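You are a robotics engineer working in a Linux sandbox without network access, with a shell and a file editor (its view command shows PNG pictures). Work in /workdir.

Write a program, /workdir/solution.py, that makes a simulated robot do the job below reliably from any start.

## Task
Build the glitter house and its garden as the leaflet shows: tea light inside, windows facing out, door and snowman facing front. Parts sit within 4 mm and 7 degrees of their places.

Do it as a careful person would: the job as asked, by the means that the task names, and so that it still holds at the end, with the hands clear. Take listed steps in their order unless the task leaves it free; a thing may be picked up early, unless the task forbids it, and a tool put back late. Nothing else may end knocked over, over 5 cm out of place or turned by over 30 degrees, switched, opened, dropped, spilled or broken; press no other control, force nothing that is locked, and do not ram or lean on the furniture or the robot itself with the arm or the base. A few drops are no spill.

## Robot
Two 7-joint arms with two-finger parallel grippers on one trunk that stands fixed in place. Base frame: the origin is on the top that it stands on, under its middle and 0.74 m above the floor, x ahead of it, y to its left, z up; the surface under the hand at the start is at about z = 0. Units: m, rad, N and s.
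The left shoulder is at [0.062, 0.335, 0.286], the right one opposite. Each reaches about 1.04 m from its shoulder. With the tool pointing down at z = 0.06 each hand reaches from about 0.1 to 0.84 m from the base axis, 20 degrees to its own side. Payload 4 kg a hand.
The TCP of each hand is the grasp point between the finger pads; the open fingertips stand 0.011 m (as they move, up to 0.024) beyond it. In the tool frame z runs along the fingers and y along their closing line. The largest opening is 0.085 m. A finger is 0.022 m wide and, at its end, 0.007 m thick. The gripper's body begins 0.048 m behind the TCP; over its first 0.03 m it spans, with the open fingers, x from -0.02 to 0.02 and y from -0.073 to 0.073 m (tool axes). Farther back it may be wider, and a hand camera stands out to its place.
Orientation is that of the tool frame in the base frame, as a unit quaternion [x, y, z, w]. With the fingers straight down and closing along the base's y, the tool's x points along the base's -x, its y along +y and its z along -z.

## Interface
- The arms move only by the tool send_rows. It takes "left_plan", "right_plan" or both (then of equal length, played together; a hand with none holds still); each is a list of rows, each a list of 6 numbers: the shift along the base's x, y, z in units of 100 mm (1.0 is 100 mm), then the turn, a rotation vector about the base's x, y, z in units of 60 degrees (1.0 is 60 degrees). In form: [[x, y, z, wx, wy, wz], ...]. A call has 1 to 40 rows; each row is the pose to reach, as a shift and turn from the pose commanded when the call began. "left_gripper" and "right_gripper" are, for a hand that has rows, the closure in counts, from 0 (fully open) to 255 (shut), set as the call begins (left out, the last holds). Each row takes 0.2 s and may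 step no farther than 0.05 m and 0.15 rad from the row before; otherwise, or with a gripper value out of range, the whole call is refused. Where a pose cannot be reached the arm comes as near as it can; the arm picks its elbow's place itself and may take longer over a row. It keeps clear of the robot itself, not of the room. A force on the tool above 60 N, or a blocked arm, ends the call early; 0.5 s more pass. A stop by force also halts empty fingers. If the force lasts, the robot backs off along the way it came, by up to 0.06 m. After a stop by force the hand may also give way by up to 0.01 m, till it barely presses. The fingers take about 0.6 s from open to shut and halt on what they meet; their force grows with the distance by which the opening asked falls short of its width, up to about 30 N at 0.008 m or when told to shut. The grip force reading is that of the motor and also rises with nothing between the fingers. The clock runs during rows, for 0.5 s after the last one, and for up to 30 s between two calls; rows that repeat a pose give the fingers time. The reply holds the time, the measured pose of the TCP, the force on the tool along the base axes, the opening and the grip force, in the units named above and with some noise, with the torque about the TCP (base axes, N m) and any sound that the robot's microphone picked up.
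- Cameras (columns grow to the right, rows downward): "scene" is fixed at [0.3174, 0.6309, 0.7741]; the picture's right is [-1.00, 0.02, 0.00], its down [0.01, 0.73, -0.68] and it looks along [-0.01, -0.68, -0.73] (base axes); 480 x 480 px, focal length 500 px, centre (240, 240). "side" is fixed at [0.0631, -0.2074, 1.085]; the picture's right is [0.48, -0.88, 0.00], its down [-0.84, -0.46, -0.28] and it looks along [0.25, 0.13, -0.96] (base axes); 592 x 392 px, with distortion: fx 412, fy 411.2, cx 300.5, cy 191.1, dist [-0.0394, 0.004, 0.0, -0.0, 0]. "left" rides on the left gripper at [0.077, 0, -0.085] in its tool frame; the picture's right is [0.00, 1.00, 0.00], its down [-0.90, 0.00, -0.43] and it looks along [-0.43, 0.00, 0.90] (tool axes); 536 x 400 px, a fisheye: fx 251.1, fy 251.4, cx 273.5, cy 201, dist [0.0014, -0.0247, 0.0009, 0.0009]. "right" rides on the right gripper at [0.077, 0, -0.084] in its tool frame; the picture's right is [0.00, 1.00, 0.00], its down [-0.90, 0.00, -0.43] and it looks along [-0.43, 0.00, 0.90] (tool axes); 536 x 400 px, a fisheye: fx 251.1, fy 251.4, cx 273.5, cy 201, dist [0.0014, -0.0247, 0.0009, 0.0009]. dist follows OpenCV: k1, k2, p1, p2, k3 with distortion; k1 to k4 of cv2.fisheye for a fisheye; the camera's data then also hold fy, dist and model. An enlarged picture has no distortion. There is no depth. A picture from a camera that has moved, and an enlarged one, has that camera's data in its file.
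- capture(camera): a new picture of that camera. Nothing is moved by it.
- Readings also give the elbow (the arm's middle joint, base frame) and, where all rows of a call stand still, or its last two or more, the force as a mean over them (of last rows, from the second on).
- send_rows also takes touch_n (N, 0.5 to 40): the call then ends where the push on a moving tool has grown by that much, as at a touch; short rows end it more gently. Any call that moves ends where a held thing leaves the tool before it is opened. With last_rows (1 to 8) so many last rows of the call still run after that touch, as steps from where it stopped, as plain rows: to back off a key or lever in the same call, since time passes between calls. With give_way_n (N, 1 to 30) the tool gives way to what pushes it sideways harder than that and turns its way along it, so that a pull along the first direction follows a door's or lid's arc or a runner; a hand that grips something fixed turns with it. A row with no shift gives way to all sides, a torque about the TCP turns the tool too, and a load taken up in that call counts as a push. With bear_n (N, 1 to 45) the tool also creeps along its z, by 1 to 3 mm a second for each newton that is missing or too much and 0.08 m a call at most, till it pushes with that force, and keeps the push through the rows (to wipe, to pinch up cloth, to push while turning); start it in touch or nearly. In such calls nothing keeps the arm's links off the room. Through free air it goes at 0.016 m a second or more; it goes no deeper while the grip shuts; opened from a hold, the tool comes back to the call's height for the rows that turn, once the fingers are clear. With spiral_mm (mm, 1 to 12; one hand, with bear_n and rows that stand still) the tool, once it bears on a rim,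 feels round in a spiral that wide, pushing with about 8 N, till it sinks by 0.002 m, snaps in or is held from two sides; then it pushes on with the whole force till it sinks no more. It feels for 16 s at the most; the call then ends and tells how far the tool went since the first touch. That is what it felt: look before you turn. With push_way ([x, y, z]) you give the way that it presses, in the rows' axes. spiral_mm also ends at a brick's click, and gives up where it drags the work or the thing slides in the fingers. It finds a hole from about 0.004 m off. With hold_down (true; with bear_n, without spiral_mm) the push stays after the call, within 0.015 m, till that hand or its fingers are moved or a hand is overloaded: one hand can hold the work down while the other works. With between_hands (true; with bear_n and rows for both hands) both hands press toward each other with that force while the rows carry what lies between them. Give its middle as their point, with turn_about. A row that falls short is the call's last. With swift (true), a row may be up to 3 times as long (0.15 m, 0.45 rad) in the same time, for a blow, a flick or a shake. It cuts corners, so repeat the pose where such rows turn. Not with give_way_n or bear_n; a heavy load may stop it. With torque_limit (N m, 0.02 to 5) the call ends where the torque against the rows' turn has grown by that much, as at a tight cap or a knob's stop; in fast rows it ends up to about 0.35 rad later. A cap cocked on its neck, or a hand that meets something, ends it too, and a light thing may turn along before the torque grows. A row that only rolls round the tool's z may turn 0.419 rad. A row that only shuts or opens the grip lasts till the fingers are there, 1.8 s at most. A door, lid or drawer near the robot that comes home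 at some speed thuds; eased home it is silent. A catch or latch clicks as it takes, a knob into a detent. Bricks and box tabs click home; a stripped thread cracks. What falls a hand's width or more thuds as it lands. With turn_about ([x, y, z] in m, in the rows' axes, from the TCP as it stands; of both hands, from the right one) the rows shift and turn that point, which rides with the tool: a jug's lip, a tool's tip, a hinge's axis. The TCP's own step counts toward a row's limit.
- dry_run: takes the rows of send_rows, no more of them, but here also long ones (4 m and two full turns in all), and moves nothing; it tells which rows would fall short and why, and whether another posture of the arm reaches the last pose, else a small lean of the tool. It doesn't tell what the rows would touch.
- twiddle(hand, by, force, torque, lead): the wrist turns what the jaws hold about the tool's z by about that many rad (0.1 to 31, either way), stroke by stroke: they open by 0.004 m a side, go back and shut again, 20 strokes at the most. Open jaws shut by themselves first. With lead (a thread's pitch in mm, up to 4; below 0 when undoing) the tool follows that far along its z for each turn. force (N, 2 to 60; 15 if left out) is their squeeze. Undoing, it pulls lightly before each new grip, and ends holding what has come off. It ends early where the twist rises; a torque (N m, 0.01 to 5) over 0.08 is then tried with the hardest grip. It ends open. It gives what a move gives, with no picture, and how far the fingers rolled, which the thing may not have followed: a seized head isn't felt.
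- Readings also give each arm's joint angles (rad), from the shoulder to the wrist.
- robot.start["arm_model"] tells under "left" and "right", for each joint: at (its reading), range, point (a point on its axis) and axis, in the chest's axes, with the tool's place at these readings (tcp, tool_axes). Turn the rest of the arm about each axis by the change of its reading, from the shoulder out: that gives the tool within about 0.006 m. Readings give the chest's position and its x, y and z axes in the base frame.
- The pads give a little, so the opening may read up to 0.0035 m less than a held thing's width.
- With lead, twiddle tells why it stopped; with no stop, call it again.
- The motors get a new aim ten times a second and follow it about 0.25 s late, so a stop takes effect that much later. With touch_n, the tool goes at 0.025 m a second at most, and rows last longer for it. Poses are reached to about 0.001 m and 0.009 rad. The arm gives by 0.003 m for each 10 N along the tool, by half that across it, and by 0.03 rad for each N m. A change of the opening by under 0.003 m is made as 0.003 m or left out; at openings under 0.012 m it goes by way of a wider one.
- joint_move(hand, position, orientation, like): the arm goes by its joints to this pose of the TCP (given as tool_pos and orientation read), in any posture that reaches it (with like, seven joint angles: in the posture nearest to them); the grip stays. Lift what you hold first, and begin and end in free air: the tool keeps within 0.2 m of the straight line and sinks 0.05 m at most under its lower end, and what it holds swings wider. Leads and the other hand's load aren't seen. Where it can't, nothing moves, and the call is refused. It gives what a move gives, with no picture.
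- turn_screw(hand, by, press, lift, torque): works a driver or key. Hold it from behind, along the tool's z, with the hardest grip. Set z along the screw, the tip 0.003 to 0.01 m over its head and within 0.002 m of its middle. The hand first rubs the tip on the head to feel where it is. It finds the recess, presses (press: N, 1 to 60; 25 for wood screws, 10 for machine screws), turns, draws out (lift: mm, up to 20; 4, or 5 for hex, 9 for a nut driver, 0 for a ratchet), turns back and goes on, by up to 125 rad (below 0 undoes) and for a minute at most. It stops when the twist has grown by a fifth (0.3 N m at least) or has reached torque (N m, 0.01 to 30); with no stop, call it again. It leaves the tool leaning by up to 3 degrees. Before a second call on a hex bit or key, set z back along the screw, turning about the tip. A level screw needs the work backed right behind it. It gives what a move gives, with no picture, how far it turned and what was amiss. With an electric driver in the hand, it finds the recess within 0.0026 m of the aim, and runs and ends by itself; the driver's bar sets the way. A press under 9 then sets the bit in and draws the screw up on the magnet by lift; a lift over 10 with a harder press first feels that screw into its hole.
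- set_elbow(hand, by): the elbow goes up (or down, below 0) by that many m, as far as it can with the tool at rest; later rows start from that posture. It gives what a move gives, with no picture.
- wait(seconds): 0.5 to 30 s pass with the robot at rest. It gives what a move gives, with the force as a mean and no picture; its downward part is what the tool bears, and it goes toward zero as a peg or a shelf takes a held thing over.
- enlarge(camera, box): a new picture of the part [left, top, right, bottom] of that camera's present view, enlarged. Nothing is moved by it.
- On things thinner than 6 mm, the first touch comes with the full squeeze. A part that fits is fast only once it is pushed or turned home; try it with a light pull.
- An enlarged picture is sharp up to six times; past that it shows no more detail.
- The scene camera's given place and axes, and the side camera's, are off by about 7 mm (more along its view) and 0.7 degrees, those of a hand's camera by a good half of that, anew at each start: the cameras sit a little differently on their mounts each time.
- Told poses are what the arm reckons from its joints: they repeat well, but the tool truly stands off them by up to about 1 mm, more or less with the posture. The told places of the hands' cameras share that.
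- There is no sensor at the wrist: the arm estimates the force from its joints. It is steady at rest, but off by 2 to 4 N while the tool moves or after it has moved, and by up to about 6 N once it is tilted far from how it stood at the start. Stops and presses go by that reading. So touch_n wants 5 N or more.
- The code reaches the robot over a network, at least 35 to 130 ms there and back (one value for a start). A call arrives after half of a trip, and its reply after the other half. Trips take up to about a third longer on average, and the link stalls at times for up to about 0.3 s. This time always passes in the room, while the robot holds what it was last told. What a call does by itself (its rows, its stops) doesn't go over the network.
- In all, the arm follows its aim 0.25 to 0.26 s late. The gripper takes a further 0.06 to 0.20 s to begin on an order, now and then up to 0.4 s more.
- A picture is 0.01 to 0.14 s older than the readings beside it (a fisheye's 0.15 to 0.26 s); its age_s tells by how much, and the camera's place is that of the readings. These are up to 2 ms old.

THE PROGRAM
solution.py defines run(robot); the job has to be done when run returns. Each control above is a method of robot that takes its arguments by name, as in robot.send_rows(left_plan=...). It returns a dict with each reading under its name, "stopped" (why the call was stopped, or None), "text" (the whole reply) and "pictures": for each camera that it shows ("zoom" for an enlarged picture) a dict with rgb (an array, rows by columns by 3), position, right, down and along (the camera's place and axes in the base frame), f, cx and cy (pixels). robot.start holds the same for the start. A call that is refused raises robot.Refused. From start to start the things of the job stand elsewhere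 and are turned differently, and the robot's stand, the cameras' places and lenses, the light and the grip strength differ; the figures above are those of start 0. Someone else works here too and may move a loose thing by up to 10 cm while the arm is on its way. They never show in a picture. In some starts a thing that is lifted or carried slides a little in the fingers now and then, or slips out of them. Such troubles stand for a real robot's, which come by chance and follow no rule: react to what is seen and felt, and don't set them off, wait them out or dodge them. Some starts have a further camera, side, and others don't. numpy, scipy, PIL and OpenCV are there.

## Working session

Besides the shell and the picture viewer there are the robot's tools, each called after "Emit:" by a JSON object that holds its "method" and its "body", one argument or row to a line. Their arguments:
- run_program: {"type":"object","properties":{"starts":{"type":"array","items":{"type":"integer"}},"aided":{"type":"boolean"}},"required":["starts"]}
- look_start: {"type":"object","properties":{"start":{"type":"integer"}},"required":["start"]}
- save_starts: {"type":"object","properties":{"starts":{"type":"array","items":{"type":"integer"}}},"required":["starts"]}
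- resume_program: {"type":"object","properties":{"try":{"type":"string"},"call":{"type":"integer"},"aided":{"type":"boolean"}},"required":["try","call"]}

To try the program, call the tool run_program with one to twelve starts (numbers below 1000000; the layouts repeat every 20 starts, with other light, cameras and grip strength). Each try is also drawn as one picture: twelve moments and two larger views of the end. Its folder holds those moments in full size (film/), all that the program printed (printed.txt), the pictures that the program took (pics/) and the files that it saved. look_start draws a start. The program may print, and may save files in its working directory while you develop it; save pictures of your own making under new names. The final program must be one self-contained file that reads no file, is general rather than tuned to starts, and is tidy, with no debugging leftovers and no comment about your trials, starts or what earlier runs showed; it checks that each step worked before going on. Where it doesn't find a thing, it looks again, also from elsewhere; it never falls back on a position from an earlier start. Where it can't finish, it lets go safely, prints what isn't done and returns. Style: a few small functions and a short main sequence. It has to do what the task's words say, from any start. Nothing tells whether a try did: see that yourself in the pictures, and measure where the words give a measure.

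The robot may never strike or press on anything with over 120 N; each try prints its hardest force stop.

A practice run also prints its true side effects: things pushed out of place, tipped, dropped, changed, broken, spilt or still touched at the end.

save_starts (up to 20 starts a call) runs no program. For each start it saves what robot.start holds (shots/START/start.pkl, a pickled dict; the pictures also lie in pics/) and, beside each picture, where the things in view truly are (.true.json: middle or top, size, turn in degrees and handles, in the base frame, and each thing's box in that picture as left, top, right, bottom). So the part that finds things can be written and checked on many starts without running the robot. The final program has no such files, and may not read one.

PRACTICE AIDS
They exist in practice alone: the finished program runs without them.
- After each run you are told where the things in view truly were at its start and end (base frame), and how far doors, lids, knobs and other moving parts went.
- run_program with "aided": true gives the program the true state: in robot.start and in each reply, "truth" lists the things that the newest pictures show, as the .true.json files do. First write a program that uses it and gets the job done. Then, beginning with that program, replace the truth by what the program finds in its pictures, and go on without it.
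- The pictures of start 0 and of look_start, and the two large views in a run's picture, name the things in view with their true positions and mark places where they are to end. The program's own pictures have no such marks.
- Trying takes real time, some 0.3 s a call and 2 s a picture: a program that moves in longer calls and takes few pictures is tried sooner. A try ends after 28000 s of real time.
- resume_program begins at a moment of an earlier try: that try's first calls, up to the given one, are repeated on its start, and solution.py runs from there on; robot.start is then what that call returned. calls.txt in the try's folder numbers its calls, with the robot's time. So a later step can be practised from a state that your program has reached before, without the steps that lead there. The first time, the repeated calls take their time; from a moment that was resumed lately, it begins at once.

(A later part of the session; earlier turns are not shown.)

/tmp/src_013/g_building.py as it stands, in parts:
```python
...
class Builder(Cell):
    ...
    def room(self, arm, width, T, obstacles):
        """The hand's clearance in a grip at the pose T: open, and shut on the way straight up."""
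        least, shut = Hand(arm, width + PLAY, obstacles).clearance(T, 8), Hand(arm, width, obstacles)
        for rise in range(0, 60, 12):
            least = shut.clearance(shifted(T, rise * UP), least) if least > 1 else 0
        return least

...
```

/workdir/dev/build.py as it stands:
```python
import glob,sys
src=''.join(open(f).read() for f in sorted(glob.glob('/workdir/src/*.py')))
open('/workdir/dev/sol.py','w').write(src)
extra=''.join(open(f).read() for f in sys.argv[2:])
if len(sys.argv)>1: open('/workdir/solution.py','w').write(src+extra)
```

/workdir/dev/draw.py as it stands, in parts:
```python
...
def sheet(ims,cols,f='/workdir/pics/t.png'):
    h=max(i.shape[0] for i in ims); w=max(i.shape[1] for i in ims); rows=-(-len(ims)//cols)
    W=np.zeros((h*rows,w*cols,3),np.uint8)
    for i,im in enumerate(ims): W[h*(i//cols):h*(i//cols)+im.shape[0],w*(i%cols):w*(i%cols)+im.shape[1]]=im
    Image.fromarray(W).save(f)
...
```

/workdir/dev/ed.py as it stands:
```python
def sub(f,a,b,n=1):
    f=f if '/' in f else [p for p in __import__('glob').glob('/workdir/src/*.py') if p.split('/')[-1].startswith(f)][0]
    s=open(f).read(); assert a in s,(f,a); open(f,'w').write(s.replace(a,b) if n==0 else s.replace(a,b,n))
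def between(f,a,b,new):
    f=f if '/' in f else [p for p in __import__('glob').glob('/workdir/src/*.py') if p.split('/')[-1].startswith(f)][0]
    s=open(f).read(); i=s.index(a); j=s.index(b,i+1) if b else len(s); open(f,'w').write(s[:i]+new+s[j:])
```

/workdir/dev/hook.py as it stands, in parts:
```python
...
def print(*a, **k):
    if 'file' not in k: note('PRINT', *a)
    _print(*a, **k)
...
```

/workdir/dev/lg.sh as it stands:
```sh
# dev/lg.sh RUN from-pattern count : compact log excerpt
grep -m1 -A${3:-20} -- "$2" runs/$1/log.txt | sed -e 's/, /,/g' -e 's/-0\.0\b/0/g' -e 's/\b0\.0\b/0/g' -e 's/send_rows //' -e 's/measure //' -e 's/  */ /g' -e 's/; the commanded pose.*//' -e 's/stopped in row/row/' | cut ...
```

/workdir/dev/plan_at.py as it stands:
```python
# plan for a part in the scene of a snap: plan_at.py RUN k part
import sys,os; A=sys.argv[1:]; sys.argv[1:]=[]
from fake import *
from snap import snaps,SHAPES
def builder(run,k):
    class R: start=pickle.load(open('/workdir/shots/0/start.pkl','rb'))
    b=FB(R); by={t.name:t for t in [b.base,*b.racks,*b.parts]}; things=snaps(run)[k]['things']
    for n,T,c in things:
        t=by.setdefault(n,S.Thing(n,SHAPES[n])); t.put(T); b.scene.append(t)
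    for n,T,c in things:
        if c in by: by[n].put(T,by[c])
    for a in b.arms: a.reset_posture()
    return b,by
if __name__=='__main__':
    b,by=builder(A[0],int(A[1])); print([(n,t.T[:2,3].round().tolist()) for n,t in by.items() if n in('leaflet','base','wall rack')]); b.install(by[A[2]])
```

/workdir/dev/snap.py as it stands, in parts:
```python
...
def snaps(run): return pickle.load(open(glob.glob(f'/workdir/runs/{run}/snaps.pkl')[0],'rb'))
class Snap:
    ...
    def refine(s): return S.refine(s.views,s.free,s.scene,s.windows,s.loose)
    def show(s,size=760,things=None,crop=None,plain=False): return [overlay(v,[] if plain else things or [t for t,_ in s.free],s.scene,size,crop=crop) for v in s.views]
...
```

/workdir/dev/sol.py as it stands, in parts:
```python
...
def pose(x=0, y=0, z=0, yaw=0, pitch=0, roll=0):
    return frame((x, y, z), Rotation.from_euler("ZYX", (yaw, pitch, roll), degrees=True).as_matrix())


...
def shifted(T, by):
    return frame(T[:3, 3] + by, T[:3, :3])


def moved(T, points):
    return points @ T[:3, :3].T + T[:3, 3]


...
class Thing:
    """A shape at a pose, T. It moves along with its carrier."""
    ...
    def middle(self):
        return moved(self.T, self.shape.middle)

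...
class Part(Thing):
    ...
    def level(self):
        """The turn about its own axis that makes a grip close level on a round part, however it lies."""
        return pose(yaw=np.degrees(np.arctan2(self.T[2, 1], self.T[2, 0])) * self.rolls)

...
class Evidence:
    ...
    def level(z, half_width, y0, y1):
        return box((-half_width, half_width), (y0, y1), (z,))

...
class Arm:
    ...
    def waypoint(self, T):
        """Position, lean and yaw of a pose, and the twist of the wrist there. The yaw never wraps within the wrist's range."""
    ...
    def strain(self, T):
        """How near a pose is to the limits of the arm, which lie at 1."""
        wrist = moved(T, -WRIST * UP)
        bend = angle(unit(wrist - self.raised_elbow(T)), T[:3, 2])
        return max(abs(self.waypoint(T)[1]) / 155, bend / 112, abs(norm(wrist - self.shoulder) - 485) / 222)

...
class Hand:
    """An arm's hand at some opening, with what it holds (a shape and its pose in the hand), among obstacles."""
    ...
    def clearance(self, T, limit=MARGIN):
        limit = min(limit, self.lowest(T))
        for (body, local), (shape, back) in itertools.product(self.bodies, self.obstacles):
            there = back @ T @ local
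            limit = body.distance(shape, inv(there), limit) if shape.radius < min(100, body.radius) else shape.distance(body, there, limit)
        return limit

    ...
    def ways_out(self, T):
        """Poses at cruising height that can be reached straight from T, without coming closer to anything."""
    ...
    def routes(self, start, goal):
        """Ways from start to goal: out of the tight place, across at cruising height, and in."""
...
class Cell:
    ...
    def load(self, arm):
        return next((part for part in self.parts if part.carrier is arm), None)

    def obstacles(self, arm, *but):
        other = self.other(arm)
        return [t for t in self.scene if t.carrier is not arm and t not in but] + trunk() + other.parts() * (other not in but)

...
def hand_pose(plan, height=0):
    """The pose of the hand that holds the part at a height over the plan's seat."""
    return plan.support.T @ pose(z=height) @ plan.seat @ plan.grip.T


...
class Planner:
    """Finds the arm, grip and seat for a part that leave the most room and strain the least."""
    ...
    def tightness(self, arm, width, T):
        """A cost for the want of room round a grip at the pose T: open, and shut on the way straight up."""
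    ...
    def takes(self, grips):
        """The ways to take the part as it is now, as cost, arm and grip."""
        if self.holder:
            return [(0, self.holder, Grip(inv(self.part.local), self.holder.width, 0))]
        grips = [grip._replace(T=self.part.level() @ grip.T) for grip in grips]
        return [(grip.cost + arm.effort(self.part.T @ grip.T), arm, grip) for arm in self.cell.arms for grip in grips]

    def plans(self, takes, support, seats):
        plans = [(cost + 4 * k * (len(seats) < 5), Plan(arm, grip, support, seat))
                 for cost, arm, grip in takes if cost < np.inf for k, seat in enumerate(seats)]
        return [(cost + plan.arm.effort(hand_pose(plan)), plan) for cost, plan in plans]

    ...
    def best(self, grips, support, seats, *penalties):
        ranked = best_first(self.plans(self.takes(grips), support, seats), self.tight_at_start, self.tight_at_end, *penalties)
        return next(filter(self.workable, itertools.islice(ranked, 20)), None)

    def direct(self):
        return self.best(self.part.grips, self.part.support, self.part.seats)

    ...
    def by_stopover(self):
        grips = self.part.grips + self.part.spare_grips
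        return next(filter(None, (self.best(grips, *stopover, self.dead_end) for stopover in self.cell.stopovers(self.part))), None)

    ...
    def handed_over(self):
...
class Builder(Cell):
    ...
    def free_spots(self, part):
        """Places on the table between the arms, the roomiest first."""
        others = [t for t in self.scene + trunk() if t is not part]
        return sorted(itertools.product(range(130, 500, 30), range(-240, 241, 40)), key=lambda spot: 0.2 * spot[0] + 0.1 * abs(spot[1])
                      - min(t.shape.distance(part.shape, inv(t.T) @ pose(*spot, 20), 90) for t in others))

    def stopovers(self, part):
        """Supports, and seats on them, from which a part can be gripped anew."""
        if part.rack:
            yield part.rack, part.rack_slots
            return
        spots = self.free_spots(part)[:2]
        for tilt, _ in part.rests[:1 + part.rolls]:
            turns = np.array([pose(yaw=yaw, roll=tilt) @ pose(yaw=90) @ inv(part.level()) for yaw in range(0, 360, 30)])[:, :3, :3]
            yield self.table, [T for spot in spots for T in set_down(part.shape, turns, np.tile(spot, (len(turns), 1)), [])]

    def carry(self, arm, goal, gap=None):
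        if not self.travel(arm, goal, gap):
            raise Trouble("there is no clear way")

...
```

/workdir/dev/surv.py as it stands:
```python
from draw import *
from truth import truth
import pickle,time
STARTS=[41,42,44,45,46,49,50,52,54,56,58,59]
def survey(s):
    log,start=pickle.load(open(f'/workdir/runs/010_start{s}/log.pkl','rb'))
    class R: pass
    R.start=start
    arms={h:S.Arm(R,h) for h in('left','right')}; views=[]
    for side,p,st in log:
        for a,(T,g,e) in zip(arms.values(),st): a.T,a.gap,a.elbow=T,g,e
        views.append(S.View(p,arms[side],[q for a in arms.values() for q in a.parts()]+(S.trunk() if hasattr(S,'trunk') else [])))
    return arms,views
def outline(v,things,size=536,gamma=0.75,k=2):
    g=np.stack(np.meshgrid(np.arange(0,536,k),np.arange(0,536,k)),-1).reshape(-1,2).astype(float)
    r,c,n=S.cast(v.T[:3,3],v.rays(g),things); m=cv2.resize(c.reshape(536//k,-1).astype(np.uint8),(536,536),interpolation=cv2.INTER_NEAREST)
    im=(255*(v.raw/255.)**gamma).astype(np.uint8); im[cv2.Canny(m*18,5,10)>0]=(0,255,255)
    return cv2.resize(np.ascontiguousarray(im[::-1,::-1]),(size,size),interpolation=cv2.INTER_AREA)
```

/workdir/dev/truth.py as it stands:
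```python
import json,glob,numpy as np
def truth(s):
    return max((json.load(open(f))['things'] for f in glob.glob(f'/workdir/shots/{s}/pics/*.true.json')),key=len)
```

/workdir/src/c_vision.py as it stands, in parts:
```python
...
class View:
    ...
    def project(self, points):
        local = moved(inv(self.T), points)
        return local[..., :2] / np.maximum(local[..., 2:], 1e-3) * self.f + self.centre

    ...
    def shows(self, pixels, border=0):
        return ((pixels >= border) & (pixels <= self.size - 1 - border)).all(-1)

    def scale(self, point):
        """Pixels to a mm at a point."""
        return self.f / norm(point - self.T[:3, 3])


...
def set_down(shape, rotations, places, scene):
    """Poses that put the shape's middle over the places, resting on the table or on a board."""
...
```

```bash
cd /workdir/dev; cat fake.py; WHY=1 OMP_NUM_THREADS=1 timeout 500 python3 plan_at.py 022_start38 9 "tea light" | tail -12 | cut -c1-200; python3 snap.py 022_start38 9 8
```

```text
# kinematic stand-in for the robot, to test the planning on all layouts
from kit_truth import *
import time
ARG=sys.argv[1:]
def true_pose(s,name,shape):
    t=[t for t in truth(s) if t['name']==name][0]; c=np.array(t['centre'])*1000; mid=shape.middle.copy()
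    if 'head' in name: mid[:2]=0
    if t['tilt']==0: return S.pose(*c,t['yaw'])@S.pose(*-mid)
    rng=np.random.default_rng(s+int(os.environ.get('SEED',0)))
    R=S.pose(yaw=t['yaw'],roll=t['tilt']) if 'roof' in name else S.pose(yaw=t['yaw']+180*(s in (17,5))+(0 if 'SEED' not in os.environ else rng.uniform(-12,12)),roll=t['tilt'])@S.pose(yaw=rng.uniform(-60,60)+180)
    return R,c
import os
class FA(S.Arm):
    clock=0
    def follow(self,poses,gap=None,**o):
        prev=self.T
        for T in poses:
            assert S.norm(T[:3,3]-prev[:3,3])<50 and S.turn_between(T,prev)<8.59; prev=T
        FA.clock+=0.2*len(poses)+0.8
        self.T=poses[-1]; self.elbow=self.raised_elbow(self.T)
        if gap is not None: self.gap=gap
    def reaches(self,poses): return True
    def holds(self): self.gap=self.width; return True
    def reset_posture(self): self.T=self.home; self.elbow=self.raised_elbow(self.T)
class FB(S.Builder):
    def view(self,arm,*a): FA.clock+=2; return S.Thing("",None,arm.camera())
    def check(self,*a): pass
    def measure(self,*a): FA.clock+=4
_choose=S.Planner.choose
def choose(self):
        part=self.part; t0=time.time(); p=_choose(self)
        if not p:
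            print('    NO PLAN',part.name,round(time.time()-t0),part.middle().round())
            if 'WHY' in os.environ:
                rows=[]
                for c,arm,g in self.takes(part.grips+part.spare_grips):
                    T=part.T@g.T; h=S.Hand(arm,g.width+S.PLAY,[]); low=h.lowest(T)
                    if low>0 and arm.strain(T)<1.1: rows.append((min((round(S.Hand(arm,g.width+S.PLAY,[t]).clearance(T,8),1),t.name) for t in self.obstacles[arm]),round(low),arm.side,round(arm.strain(T),2),arm.waypoint(T)[0][3:].round(),round(self.tightness(arm,g.width,T),1)))
                for r in sorted(rows,key=lambda r:-r[0][0])[:8]: print('     ',*r)
            return p
        ob=self.obstacles[p.arm]; g=p.giver or p
        a,b=part.T@g.grip.T,S.hand_pose(p)
        r=[S.Hand(q.arm,q.grip.width+S.PLAY,self.obstacles[q.arm]).clearance(T,8) for q,T in ((g,a),(p,b))]
        txt=f"{part.name[:12]}:{'H' if p.giver else ''}{p.arm.side[0]}{'*'+p.support.name if p.support is not part.support else ''} l{S.angle(a[:3,2],-S.UP):.0f}/{S.angle(b[:3,2],-S.UP):.0f} r{r[0]:.1f}/{r[1]:.1f} s{g.arm.strain(a):.2f}/{p.arm.strain(b):.2f} h{S.hover_height(p,part,ob)} t{time.time()-t0:.0f}"
        if S.hover_height(p,part,ob)>120: txt+=str([(t.name,round(S.Hand(p.arm,p.grip.width,[t],(part.shape,S.inv(p.grip.T))).clearance(S.hand_pose(p,140),5))) for t in ob if S.Hand(p.arm,p.grip.width,[t],(part.shape,S.inv(p.grip.T))).clearance(S.hand_pose(p,140),5)<5])+str(p.arm.waypoint(b)[0].round())
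        if 'ALL' in os.environ or min(r)<2.5 or '*' in txt or ':H' in txt or 'l0/0' not in txt or time.time()-t0>8: print('   ',txt,flush=True)
        return p
S.Planner.choose=choose
if 'DEAD' in os.environ:
    _de=S.Planner.dead_end; _wk=S.Planner.workable
    def de(self,plan):
        new=plan.seat.tobytes() not in self.rooms; r=_de(self,plan)
        if new: print('      dead',r,plan.seat[:3,3].round(),plan.seat[:3,2].round(1))
        return r
    S.Planner.dead_end=de
    def wk(self,plan):
        r=_wk(self,plan); print('        workable',bool(r),plan.arm.side,plan.arm.waypoint(self.part.T@plan.grip.T)[0].round(),plan.arm.waypoint(S.hand_pose(plan))[0].round()); return r
    S.Planner.workable=wk
_travel=S.Cell.travel
def travel(self,arm,goal,gap=None):
    r=_travel(self,arm,goal,gap)
    if not r and 'TRAV' in os.environ:
        h=self.hand(arm,gap); print('      no way',arm.side,arm.waypoint(arm.T)[0].round(),arm.waypoint(goal)[0].round(),len(list(h.ways_out(arm.T))),len(list(h.ways_out(goal))),round(arm.strain(goal),2),self.other(arm).T[:3,3].round())
    return r
S.Cell.travel=travel
LF={1:(452,-10),2:(488,26),4:(487,9),5:(489,17),6:(491,6),9:(499,-96),10:(497,14),12:(498,-8),14:(451,-67),18:(448,148),19:(398,-12),16:(401,148)}
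TR={1:(280,-686),9:(324,-736),14:(284,-735),16:(232,-535),18:(280,-535),19:(222,-634),15:(334,-586),13:(281,-641)}
S.Arm=FA; S.fit=S.refine=lambda *a,**k:[1]
for s in map(int,ARG):
    class R: start=pickle.load(open(f'/workdir/shots/{s}/start.pkl','rb'))
    b=FB(R); tn={t.name:t for t in true_things(s)}; FA.clock=0; t0=time.time()
    b.base.T=tn['snowy base'].T; b.racks[0].T=tn['left rack'].T; b.racks[1].T=tn['right rack'].T
    lf=S.Thing('leaflet',S.leaflet_shape(),S.pose(*LF.get(s,(max(b.base.T[0,3]+125,[t for t in true_things(s) if t.name=='door wall'][0].T[0,3]+122),b.base.T[1,3]+15,-90))[:2],0,-90))
    b.scene=[b.base,*b.racks,lf,S.Thing('room wall',S.Shape([(S.CREAM,S.box((0,50),(-900,900),(0,700)))]),S.pose(max(b.base.T[0,3]+350,lf.T[0,3]+228)))]
    b.scene.append(S.Thing('tray',S.Shape([(S.UNKNOWN,S.box((-141,141),(-123,123),(0,70)))],10),S.pose(*TR.get(s,(lf.T[0,3]-160,round((b.racks[1].T[1,3]+315)/50)*50-636)),0,-90)))
    for p in b.parts:
        if p.carrier is None:
            T=true_pose(s,{'tea light':'battery tea light','roof':'house roof'}.get(p.name,p.name),p.shape)
            p.T=S.set_down(p.shape,T[0][None,:3,:3],T[1][None,:2],b.scene)[0] if isinstance(T,tuple) else T
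    b.scene+=b.parts
    for a in b.arms: a.reset_posture()
    ONLY=os.environ.get('ONLY')
    print(s,'tour',len(b.tour()) if not ONLY else '')
    try:
        for p in b.parts:
            if p.carrier is None and not ONLY: b.look_at(p,22,[b.look_at(p,22)])
        for p in b.parts:
            if 'FLAT' in os.environ and any(k in p.name for k in os.environ['FLAT'].split(',')):
                rng=np.random.default_rng(s+int(os.environ.get('SEED',0))); tilt,roll=p.rests[rng.integers(len(p.rests))]
                R=S.pose(yaw=rng.uniform(0,360),roll=tilt)@S.pose(yaw=rng.uniform(-1,1)*roll*('roof' not in p.name)+90*rng.integers(4)*('lamp' in p.name))
                spots=b.free_spots(p); p.put(S.set_down(p.shape,R[None,:3,:3],np.array([spots[rng.integers(4)]],float),b.scene)[0]); print('  flat',p.name,tilt,p.middle().round())
            if ONLY and not any(k in p.name for k in ONLY.split(',')): p.put(p.support.T@p.seats[0],p.support); continue
            try: b.install(p)
            except S.Stuck as e: print('   STUCK',e); p.put(p.support.T@p.seats[0],p.support)
    except (S.Trouble,S.Stuck) as e: print('   TROUBLE',e)
    print('   clock',round(FA.clock),'cpu',round(time.time()-t0),flush=True)
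[('base', [250.0, 81.0]), ('wall rack', [291.0, 400.0]), ('leaflet', [447.0, 146.0])]
    NO PLAN tea light 9 [260. 237.  14.]
      (np.float64(5.0), 'base') 10 right 0.9 [-14.  -5. 383.] 18.5
      (np.float64(5.0), 'base') 10 right 0.9 [-14.  -5. 203.] 18.5
      (np.float64(3.5), 'back wall') 3 left 1.04 [-27.   7. 189.] 9.7
      (np.float64(3.4), 'base') 8 left 1.05 [-20.  10.  21.] 24.4
      (np.float64(3.4), 'base') 8 left 1.0 [-20.  10. 201.] 24.4
      (np.float64(1.8), 'base') 6 left 1.08 [-25.  24.  19.] inf
      (np.float64(1.3), 'base') 6 right 0.88 [-14.  -5. 203.] inf
      (np.float64(1.1), 'base') 6 right 0.88 [-14.  -5. 383.] inf
examine [0.89]
examine [0.92]Traceback (most recent call last):
  File "/workdir/dev/plan_at.py", line 15, in <module>
    b,by=builder(A[0],int(A[1])); print([(n,t.T[:2,3].round().tolist()) for n,t in by.items() if n in('leaflet','base','wall rack')]); b.install(by[A[2]])
                                                                                                                                       ~~~~~~~~~^^^^^^^^^^
  File "/workdir/dev/sol.py", line 1581, in install
    raise Stuck(f"there is no way to grip the {part.name}")
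sol.Stuck: there is no way to grip the tea light
```

```bash
cd /workdir/dev; DEAD=1 OMP_NUM_THREADS=1 timeout 500 python3 plan_at.py 022_start38 9 "tea light" 2>&1 | cut -c1-170 | awk 'NR<30'; python3 snap.py 022_start38 9 8
```

```text
[('base', [250.0, 81.0]), ('wall rack', [291.0, 400.0]), ('leaflet', [447.0, 146.0])]
        workable False right [267. 248.  39. -14.  -5. 203.] [380. -21. 288.  67.   0.  90.]
        workable False right [267. 248.  39. -14.  -5. 203.] [380. -21. 288.  67.   0.  90.]
        workable False right [267. 248.  39. -14.  -5. 203.] [ 380. -141.  288.   67.    0.   90.]
        workable False right [267. 248.  39. -14.  -5. 203.] [380. -21. 288.  67.   0.  90.]
        workable False right [267. 248.  39. -14.  -5. 383.] [380. -21. 288.  67.   0. 270.]
        workable False right [267. 248.  39. -14.  -5. 203.] [ 380. -141.  288.   67.    0.   90.]
        workable False right [267. 248.  39. -14.  -5. 203.] [380. -21. 288.  67.   0.  90.]
        workable False right [267. 248.  39. -14.  -5. 383.] [380. -21. 288.  67.   0. 270.]
        workable False right [267. 248.  39. -14.  -5. 203.] [ 380. -141.  288.   67.    0.   90.]
        workable False right [267. 248.  39. -14.  -5. 383.] [ 380. -141.  288.   67.    0.  270.]
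        workable False right [267. 248.  39. -14.  -5. 203.] [380. -21. 288.  67.   0.  90.]
        workable False right [267. 248.  39. -14.  -5. 383.] [380. -21. 288.  67.   0. 270.]
        workable False right [267. 248.  39. -14.  -5. 203.] [ 380. -141.  288.   67.    0.   90.]
        workable False right [267. 248.  39. -14.  -5. 383.] [ 380. -141.  288.   67.    0.  270.]
        workable False right [267. 248.  39. -14.  -5. 203.] [380. -21. 288.  67.   0.  90.]
        workable False right [267. 248.  39. -14.  -5. 383.] [380. -21. 288.  67.   0. 270.]
        workable False right [267. 248.  39. -14.  -5. 203.] [ 380. -141.  288.   67.    0.   90.]
        workable False right [267. 248.  39. -14.  -5. 383.] [ 380. -141.  288.   67.    0.  270.]
        workable False right [267. 248.  39. -14.  -5. 383.] [380. -21. 288.  67.   0. 270.]
        workable False right [267. 248.  39. -14.  -5. 203.] [ 380. -141.  288.   67.    0.   90.]
    NO PLAN tea light 9 [260. 237.  14.]
Traceback (most recent call last):
  File "/workdir/dev/plan_at.py", line 15, in <module>
    b,by=builder(A[0],int(A[1])); print([(n,t.T[:2,3].round().tolist()) for n,t in by.items() if n in('leaflet','base','wall rack')]); b.install(by[A[2]])
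                                                                                                                                       ~~~~~~~~~^^^^^^^^^^
  File "/workdir/dev/sol.py", line 1581, in install
    raise Stuck(f"there is no way to grip the {part.name}")
sol.Stuck: there is no way to grip the tea light
examine [0.89]
examine [0.92]
```

View /workdir/pics/t.png

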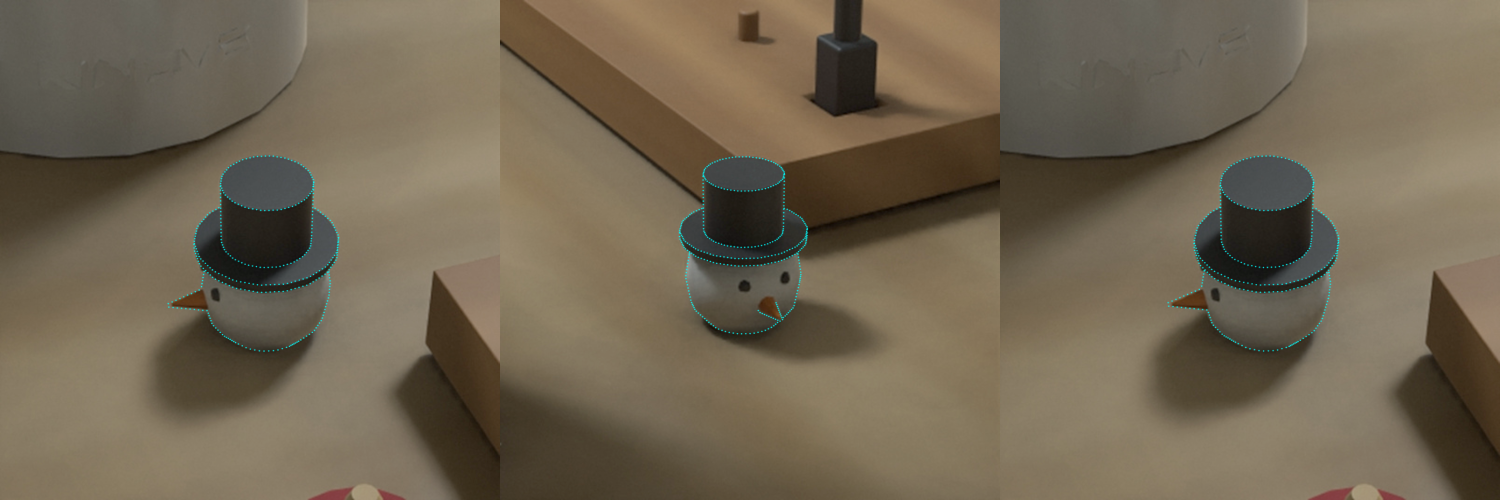

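```bash
cd /workdir/dev; grep "tea light" ../runs/022_start38/log.txt | cut -c1-200 | head -5; grep "tea light" ../runs/014_start18/log.txt | cut -c1-200 | head -8; k=$(grep "examine tea light" ../runs/022_start38/log.txt | tail -1 | grep -o '#[0-9]*' | tr -d '#'); python3 - <<E
import sys
from snap import *
s=Snap('022_start38',$k); s.refine(); ims=s.show(500)
ims.append(cv2.resize(cv2.imread('/workdir/shots/18/pics/000_scene.png')[...,::-1],(500,500)))
sheet(ims,3)
E
```

```text
  51   84.2 spot #1 tea light 0.53 [269.3, 245.6, 25.7, 122.5, -57.5, -28.0]
  61  136.3 fit_closely #4 examine tea light 0.74 1v True col 0.85 [270.1, 244.7, 26.2, 122.0, -57.1, -27.9] true[-0.1, 0.7, -0.9] y-19.0/-51 t131/131.8
  68  155.2 fit_closely #5 examine tea light 0.83 2v True col 0.85 [270.5, 245.3, 26.0, 125.1, -51.5, -30.7] true[-0.5, 0.0, -0.6] y-19.0/-47 t131/131.8
  84  194.4 choose tea light NONE
  84  194.4 PRINT Stopped, as there is no way to grip the tea light. Not in place: tea light, back wall, door wall, left wall, right wall, roof, left green tree half, right green tree half, left teal grep: ../runs/014_start18/log.txt: No such file or directory
```

View /workdir/pics/t.png

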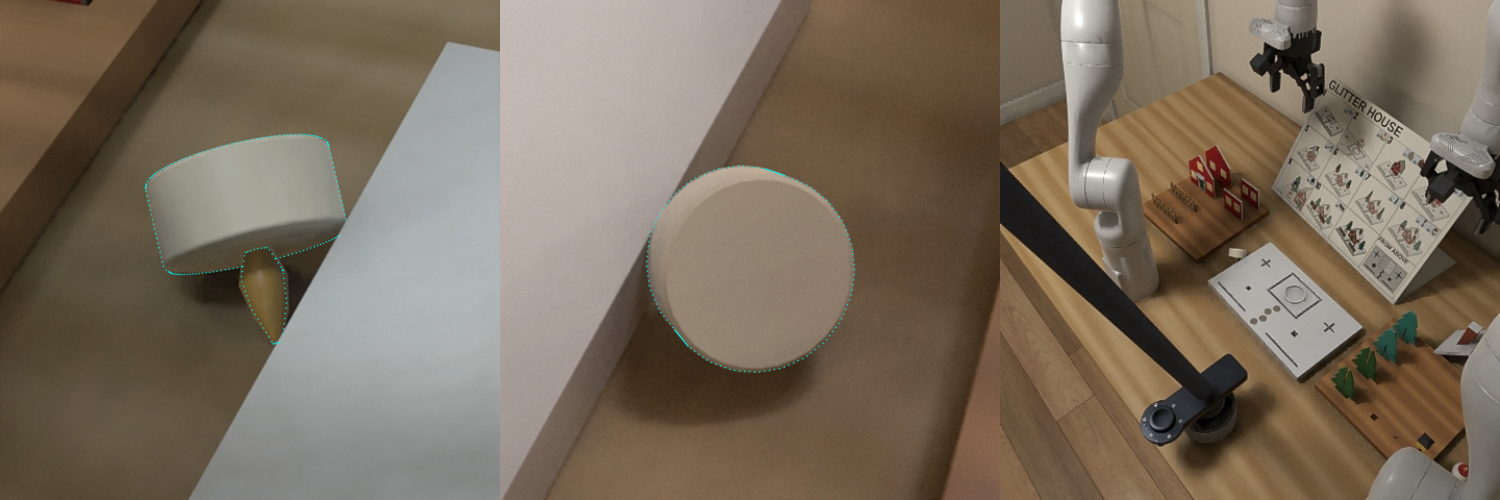

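```bash
cd /workdir/dev; cat > _t.py <<'E'
import sys; sys.argv[1:]=['022_start38','9']
from plan_at import *
b,by=builder('022_start38',9); part=by['tea light']; P=S.Planner(b,part)
good=[]
for c,arm,g in P.takes(part.spare_grips):
    if c<np.inf:
        t=P.tightness(arm,g.width,part.T@g.T)
        if t<np.inf:
            T=part.T@g.T; h=S.Hand(arm,g.width+S.PLAY,P.obstacles[arm]+[S.Thing('p',part.shape,part.T)])
            print(arm.side,round(c,1),round(t,1),arm.waypoint(T)[0].round(),'closing',T[:3,1].round(2),'in part',g.T[:3,2].round(2),'clear',round(h.clearance(T),1),'outs',len(list(h.ways_out(T))),'routes',bool(next(h.routes(arm.T,T),None)))
            good.append((c,arm,g))
            L=S.Hand(arm,g.width,P.obstacles[arm],(part.shape,S.inv(g.T))); print('   loaded outs',len(list(L.ways_out(S.shifted(T,22*S.UP)))),[round(arm.strain(S.shifted(T,z*S.UP)),2) for z in (0,50,100,150)])
for sup,seats in b.stopovers(part):
    pl=P.plans(good,sup,seats); print(len(pl),sum(c<np.inf for c,p in pl),sorted(round(S.Hand(p.arm,50,P.obstacles[p.arm]).clearance(S.hand_pose(p),8),1) for c,p in pl if c<np.inf)[-5:],seats[0][:3,3].round())
E
OMP_NUM_THREADS=1 python3 _t.py
```

```text
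left 31.4 24.4 [271. 249.  39. -20.  10. 201.] closing [ 0.39 -0.89  0.26] in part [ 0.24 -0.44  0.87] clear 3.4 outs 6 routes True
   loaded outs 11 [np.float64(1.0), np.float64(0.94), np.float64(0.85), np.float64(0.73)]
right 24.6 18.5 [267. 248.  39. -14.  -5. 383.] closing [-0.39  0.89 -0.26] in part [ 0.33 -0.62  0.71] clear 5.0 outs 0 routes False
   loaded outs 2 [np.float64(0.9), np.float64(0.93), np.float64(0.97), np.float64(1.03)]
right 24.6 18.5 [267. 248.  39. -14.  -5. 203.] closing [ 0.39 -0.89  0.26] in part [ 0.33 -0.62  0.71] clear 5.0 outs 0 routes False
   loaded outs 2 [np.float64(0.9), np.float64(0.93), np.float64(0.97), np.float64(1.03)]
72 10 [np.float64(-289.0), np.float64(-289.0), np.float64(-289.0), np.float64(-289.0), np.float64(-289.0)] [ 130. -120.    0.]
72 39 [np.float64(-8.5), np.float64(-8.4), np.float64(-6.6), np.float64(-2.9), np.float64(-2.9)] [ 130. -102.   19.]
```

```bash
cd /workdir/dev; python3 - <<'E'
import pickle,numpy as np
s=pickle.load(open('/workdir/shots/0/start.pkl','rb')); print(np.degrees(s['arm_model']['left']['range']).round().tolist())
E
cat > _e.py <<'E'
from ed import *
between('h','    def stopovers(','    def carry(','''    def laid_out(self, part, attitude):
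        """Poses on free places of the table, in an attitude that is turned all round."""
        turns = np.array([pose(yaw=yaw) @ attitude for yaw in range(0, 360, 30)])[:, :3, :3]
        return [T for spot in self.free_spots(part)[:2] for T in set_down(part.shape, turns, np.tile(spot, (len(turns), 1)), [])]

    def stopovers(self, part):
        """Supports, and seats on them, from which a part can be gripped anew."""
        if part.rack:
            return [(part.rack, part.rack_slots)]
        return [(self.table, self.laid_out(part, pose(roll=tilt) @ pose(yaw=90) @ inv(part.level()))) for tilt, _ in part.rests[:1 + part.rolls]]

''')
between('g','    def choose(',None,'''    def into_the_open(self):
        part = self.part
        return None if part.carrier else self.best(part.grips + part.spare_grips, self.cell.table, self.cell.laid_out(part, part.T))

    def choose(self):
        """Straight to the seat if that can be done; else to where it can be gripped anew, by way of the other hand, or just to more room."""
        return self.direct() or self.by_stopover() or self.handed_over() or self.into_the_open()
''')
sub('d','- 485) / 222','- 480) / 228')
E
python3 _e.py; python3 build.py; ALL=1 OMP_NUM_THREADS=1 timeout 550 python3 plan_at.py 022_start38 9 "tea light" 2>&1 | cut -c1-170 | awk 'NR<30'
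```

```text
[[-175.0, 175.0], [-126.0, 126.0], [-175.0, 175.0], [2.0, 145.0], [-175.0, 175.0], [-117.0, 117.0], [-175.0, 175.0]]
[('base', [250.0, 81.0]), ('wall rack', [291.0, 400.0]), ('leaflet', [447.0, 146.0])]
    tea light:Hr l22/0 r3.4/4.5 s0.95/0.41 h11 t11
```

```bash
cd /workdir; bash dev/lg.sh 022_start36 "PRINT left teal" 26 215; grep -h "tree rack" runs/022_start3*/log.txt | grep -o "tree rack 0\.[0-9]* d[^t]*true[^y]*y[^ ]*" | head -12
```

```text
 376 674.2 PRINT left teal tree half: it has shifted too far in the hand
 377 675.6 left gap 2.7 F [1.0,1.3,-2.0] z 266.1 
 381 679.2 choose left teal tree half left on tree rack lean 0/1 grip [12.0,0,79.0]
 384 685.1 #65 check tree rack 0.66 d[0.1,3.2,0,0,0,-0.1] 
 389 691.4 #66 tree rack 0.74 | left teal tree half 0.50 d[0.6,0,-2.7,0,-0.8,0] true[0.4,1.2,-13.6] y-90.0/-90 t1/0.9 seat[0.3,-0.7,38.9,-0.3,-0.8,-0.3]
 390 693.6 SHORT [ 0.7 -0.8 7.5] 0.6 [ 52. 40. -23. 88. 18. 55. 9.] 5
 392 693.6 #67 tree rack 0.80 | left teal tree half 0.50 d[-0.9,0,0.6,0,0.4,0] true[-0.1,0.8,-13.7] y-90.0/-90 t0/0.7 seat[-0.9,1.5,24.7,0.6,0.4,0.1]
 393 695.5 SHORT [ 1.2 -2.2 7.9] 0.5 [ 52. 40. -23. 88. 17. 54. 10.] 3
 393 695.5 lower RAISED Trouble the arm fell short
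 394 698.2 SHORT [ -1.7 2.7 -15.8] 0.4 [ 51. 37. -24. 86. 16. 59. 11.] 10
 394 698.2 place RAISED Trouble the arm fell short
 394 698.2 PRINT left teal tree half: the arm fell short
 395 699.6 left gap 2.7 F [-0.3,0.6,-1.9] z 159.8 
 399 703.8 choose left teal tree half left on tree rack lean 1/1 grip [13.0,0,81.0]
 402 708.0 #68 check tree rack 0.65 d[-0.3,-0.2,0,0,0,-0.1] 
 407 724.5 #69 tree rack 0.73 | left teal tree half 0.44 d[-0.6,0,-2.7,0,4.4,0] true[0.6,5.5,-10.7] y-90.0/-90 t2/4.5 seat[-0.5,0.5,39.4,0.3,4.5,0.2]
 408 726.6 SHORT [-0.4 -0.6 4.6] 0.6 [ 49. 37. -24. 94. 17. 48. 11.] 5
 410 726.6 #70 tree rack 0.77 | left teal tree half 0.47 d[-0.5,0,-3.5,0,0.1,0] true[0.1,3.8,-7.5] y-90.0/-90 t2/0.5 seat[-0.7,0.1,17.8,0.1,0.5,-0.4]
 411 733.3 left gap 3.0 F [1.0,1.7,-0.6] z 126.4 row 27 (left hand): the force on the tool changed by as much as was asked
 412 734.7 left gap 2.7 F [0.9,1.6,-0.8] z 126.4 
 414 734.7 #71 tree rack 0.78 | left teal tree half 0.94 d[-4.0,0,-6.7,0,0.5,0] true[0.5,2.8,0.1] y-90.0/-90 t0/0.3 seat[-0.4,1.1,9.7,0.2,-0.2,0.1]
 417 736.3 #72 tree rack 0.73 | left teal tree half 0.93 d[-0.2,0,-0.2,0,-0.1,0] true[-0.2,2.4,0.1] y-90.0/-90 t1/0.5 seat[-4.3,0.9,9.5,0.1,0.5,0]
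 420 738.0 #73 tree rack 0.76 | left teal tree half 0.92 d[-0.3,0,0.1,0,0.1,0] true[0.2,2.6,0.5] y-90.0/-90 t0/0.2 seat[-0.6,-1.0,17.0,-0.1,0.2,0.1]
 421 745.1 left gap 3.0 F [0.3,-0.8,-0.8] z 126.5 row 29 (left hand): the force on the tool changed by as much as was asked
 422 746.6 left gap 2.7 F [0.3,-0.7,-1.3] z 126.5 
 424 746.6 #74 tree rack 0.77 | left teal tree half 0.92 d[0,0,0.1,0,0.1,0] true[-0.1,2.4,0] y-90.0/-90 t0/0.2 seat[1.4,1.9,9.4,0.2,0,0.1]
 427 748.3 #75 tree rack 0.75 | left teal tree half 0.92 d[-0.2,0,0.1,0,0,0] true[-0.2,1.8,0.1] y-90.0/-90 t1/0.3 seat[-0.6,0.5,17.3,-0.1,0.3,0.1]
```

```bash
cd /workdir/dev; python3 - <<E
from snap import *
ims=[]
for k in (65,73,74):
    s=Snap('022_start36',k); s.refine(); ims+=s.show(500)
s=Snap('022_start39',62); s.refine(); ims+=s.show(500)
sheet(ims,3)
E
```

```text
(no output)
```

View /workdir/pics/t.png

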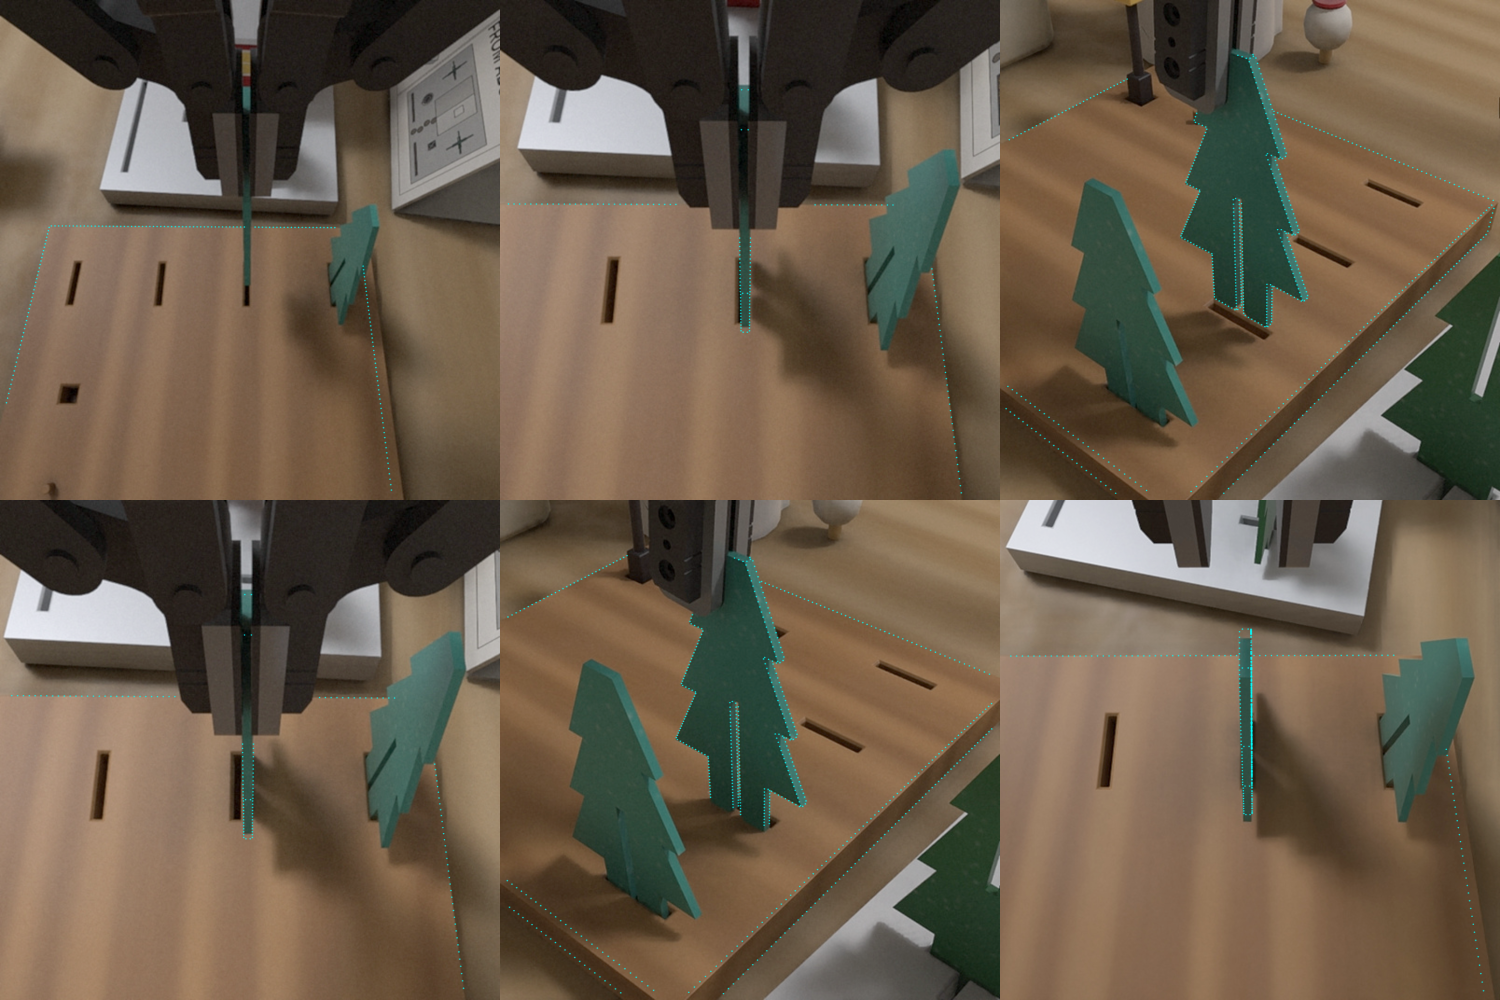

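```bash
cd /workdir/dev; sed -n 1,40p kit_truth.py | cut -c1-200; cat > rack_rect.py <<'E'
# top views of the racks, rectified at a height, in the rack frame given by the true places of its parts
import sys; A=sys.argv[1:]; sys.argv[1:]=[]
from snap import *
def rect(v,T,z,k=2.1,half=120):
    g=np.mgrid[-half:half:1/k,-half:half:1/k]; P=np.stack([g[1],-g[0],np.full_like(g[0],z)],-1); uv=v.project(S.moved(T,P)).astype(np.float32)
    return cv2.remap(v.raw,uv[...,0],uv[...,1],cv2.INTER_CUBIC)
ims=[]
for a in A:
    run,k,name,z=a.split(':'); s=Snap(run,int(k)); r=s.by[name+' rack']
    vs=sorted(s.views,key=lambda v:-v.shows(v.project(S.moved(r.T,r.shape.cloud))).mean()*v.scale(r.middle())**.3*(v.T[2,3]/S.norm(v.T[:3,3]-r.middle())))[:3]
    ims+=[rect(v,r.T,float(z)) for v in vs]
sheet(ims,3)
E
python3 -c "
import sys
from snap import *
print([(k,d['label'],len(d['views'])) for k,d in enumerate(snaps('022_start37')[:4])])"; python3 rack_rect.py 022_start37:1:tree:18 022_start37:1:wall:18
```

```text
from surv import *
SH={'snowy base':S.base_shape(),'battery tea light':S.tea_light_shape(),'door wall':S.door_wall_shape(),'back wall':S.wall_shape(S.GABLE,[(-20,45),(20,45)]),
'side wall':S.wall_shape([(-30,0),(30,0),(30,72),(-30,72)],[(-14,45),(14,45)]),'house roof':S.roof_shape(),'green tree half':S.tree_shape(S.GREEN,True),'teal tree half':S.tree_shape(S.TEAL,False),
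'picket fence':S.fence_shape(),'snowman body':S.body_shape(),'snowman head':S.head_shape(),'street lamp':S.lamp_shape()}
RL,RR=S.rack_shape(220,222),S.rack_shape(215,213)
def true_things(s):
    out=[]
    for t in truth(s%20):
        sh=SH[t['name']]; mid=sh.middle.copy()
        if 'head' in t['name']: mid[:2]=0
        T=S.pose(*np.array(t['centre'])*1000,t['yaw'])
        th=S.Thing(t['name'],sh,T@S.pose(*-mid)); th.tilt=t['tilt']; th.centre=T[:3,3]; out.append(th)
        if t['name']=='door wall': T=T@S.pose(51,-35); T[2,3]=0; r=S.Thing('left rack',RL,T); r.tilt=0; out.append(r)
        if t['name']=='street lamp': T=T@S.pose(-87.5,74.5); T[2,3]=0; r=S.Thing('right rack',RR,T); r.tilt=0; out.append(r)
    return out
def calibrate(arms,views,things):
    base=things[0]
    for a in arms.values():
        vs=[v for v in views if v.arm is a]; px=[]
        g=np.stack(np.meshgrid(np.arange(0,536,6),np.arange(0,536,6)),-1).reshape(-1,2)
        for v in vs:
            r,c,n=S.cast(v.T[:3,3],v.rays(g*1.0),[base]+v.robot_parts); k=(c==S.WHITE)&(n[:,2]>0.9); px.append(v.raw[g[k,1],g[k,0]])
        a.white=np.median(np.vstack(px),axis=0)
        S.refine(vs,[(base,(.3,.3,0,0,0,.3))],[t for t in things if t.tilt==0],(12,8,4,2,1),loose=[(vs,(6,6,8,.5,.5,.5))])
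[(0, 'locate_camera', 1), (1, 'locate_camera', 1), (2, 'examine', 1), (3, 'examine', 2)]Traceback (most recent call last):
  File "/workdir/dev/rack_rect.py", line 9, in <module>
    run,k,name,z=a.split(':'); s=Snap(run,int(k)); r=s.by[name+' rack']
                                 ~~~~^^^^^^^^^^^^
  File "/workdir/dev/snap.py", line 13, in __init__
    for a,(T,g,e) in zip(arms.values(),q['state']): a.T,a.gap,a.elbow=T,g,e
                     ~~~^^^^^^^^^^^^^^^^^^^^^^^^^^
TypeError: 'NoneType' object is not iterable
```

View /workdir/pics/t.png

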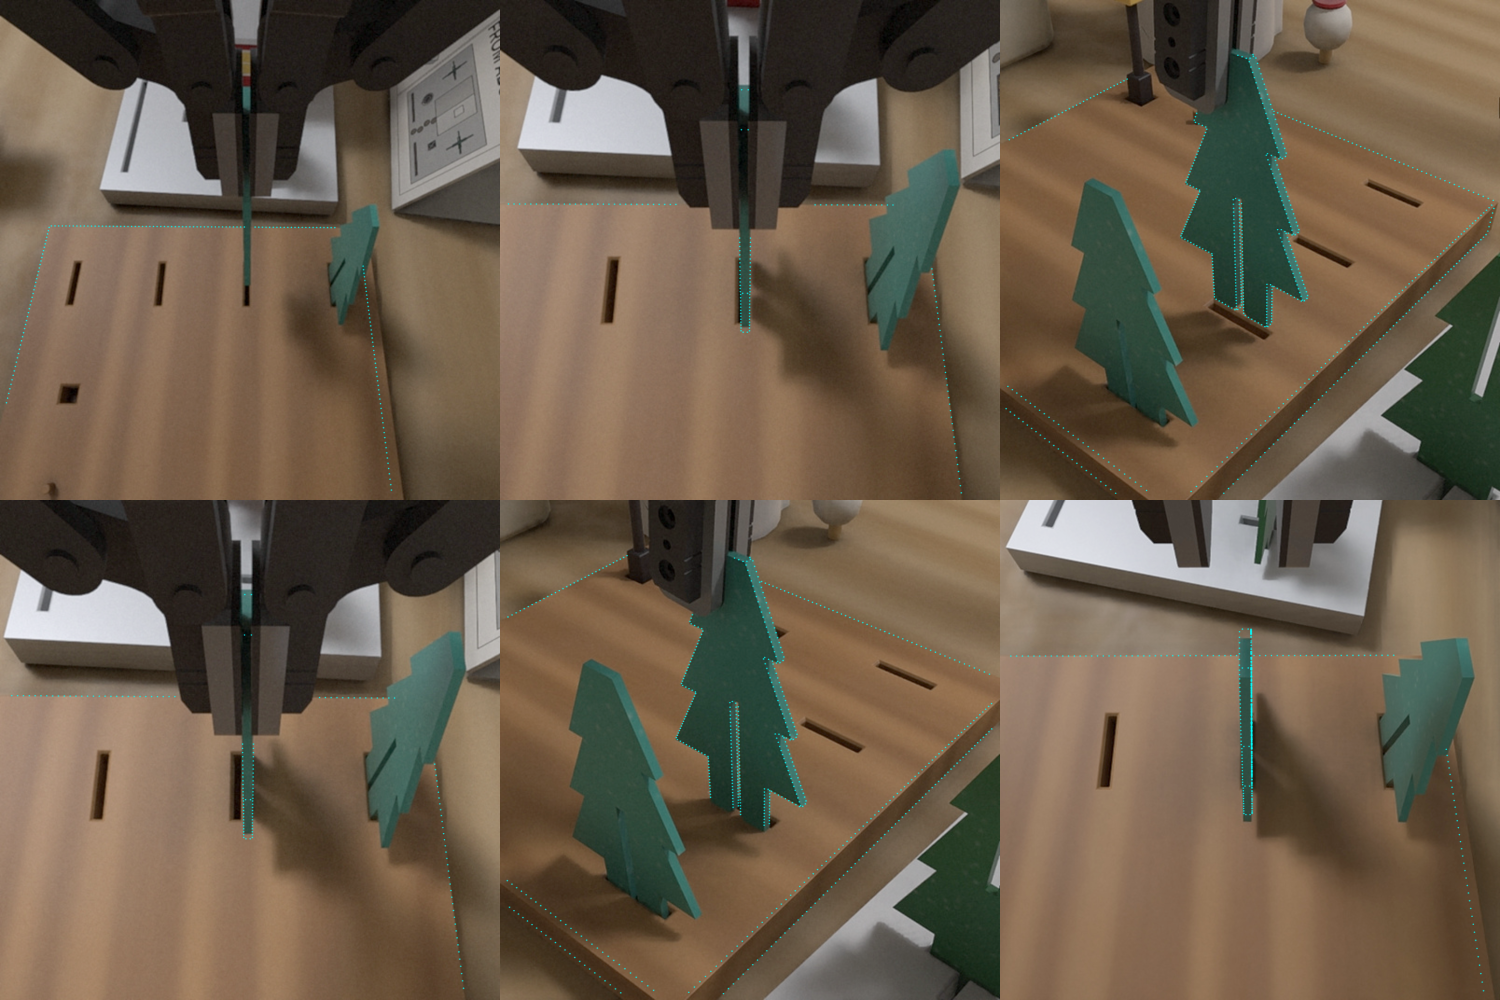

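```bash
cd /workdir/dev; cat surv.py | cut -c1-220; sed -n 1,25p t_survey.py | cut -c1-220
```

```text
from draw import *
from truth import truth
import pickle,time
STARTS=[41,42,44,45,46,49,50,52,54,56,58,59]
def survey(s):
    log,start=pickle.load(open(f'/workdir/runs/010_start{s}/log.pkl','rb'))
    class R: pass
    R.start=start
    arms={h:S.Arm(R,h) for h in('left','right')}; views=[]
    for side,p,st in log:
        for a,(T,g,e) in zip(arms.values(),st): a.T,a.gap,a.elbow=T,g,e
        views.append(S.View(p,arms[side],[q for a in arms.values() for q in a.parts()]+(S.trunk() if hasattr(S,'trunk') else [])))
    return arms,views
def outline(v,things,size=536,gamma=0.75,k=2):
    g=np.stack(np.meshgrid(np.arange(0,536,k),np.arange(0,536,k)),-1).reshape(-1,2).astype(float)
    r,c,n=S.cast(v.T[:3,3],v.rays(g),things); m=cv2.resize(c.reshape(536//k,-1).astype(np.uint8),(536,536),interpolation=cv2.INTER_NEAREST)
    im=(255*(v.raw/255.)**gamma).astype(np.uint8); im[cv2.Canny(m*18,5,10)>0]=(0,255,255)
    return cv2.resize(np.ascontiguousarray(im[::-1,::-1]),(size,size),interpolation=cv2.INTER_AREA)
from snap import *
import glob,time
from multiprocessing import Pool
from surv import survey,STARTS
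from truth import truth
NM={'tea light':'battery tea light','roof':'house roof','base':'snowy base'}
def err(t,st):
    n=NM.get(t.name,t.name.replace('left ','').replace('right ','')); m=t.middle()
    return min((np.array(q['centre'])*1000-m for q in truth(st%20) if q['name']==n),key=S.norm)
def one(run):
    t0=time.time()
    views,st=(survey(run)[1],run) if isinstance(run,int) else (Snap(run,2).views,int(run.split('start')[1]))
    c=S.Cell(R); c.arms=sorted({v.arm for v in views},key=lambda a:a.side); c.tour=lambda:views
    c.find_base(); out=f"{run} base {err(c.base,st)[:2].round(1)}"
    for rack in reversed(c.racks):
        a=c.spot(rack,views); S.refine(views,c.with_riders(rack),c.scene,(8,4,2,1))
        out+=f" {a:.2f} {err([p for p in c.parts if p.carrier is rack][0],st)[:2].round(1)}"
    for p in sorted((p for p in c.parts if p.carrier is None),key=lambda p:-p.shape.radius):
        a=c.spot(p,views); out+=f" | {p.name[-4:]} {a:.2f} {S.norm(err(p,st)):.0f}"
    return out+f" t{time.time()-t0:.0f}"
if __name__=='__main__':
  with Pool(2) as p: print(*p.map(one,[r.split('/')[-1] for r in sorted(glob.glob('/workdir/runs/015_*'))]+STARTS,1),sep='\n')
```

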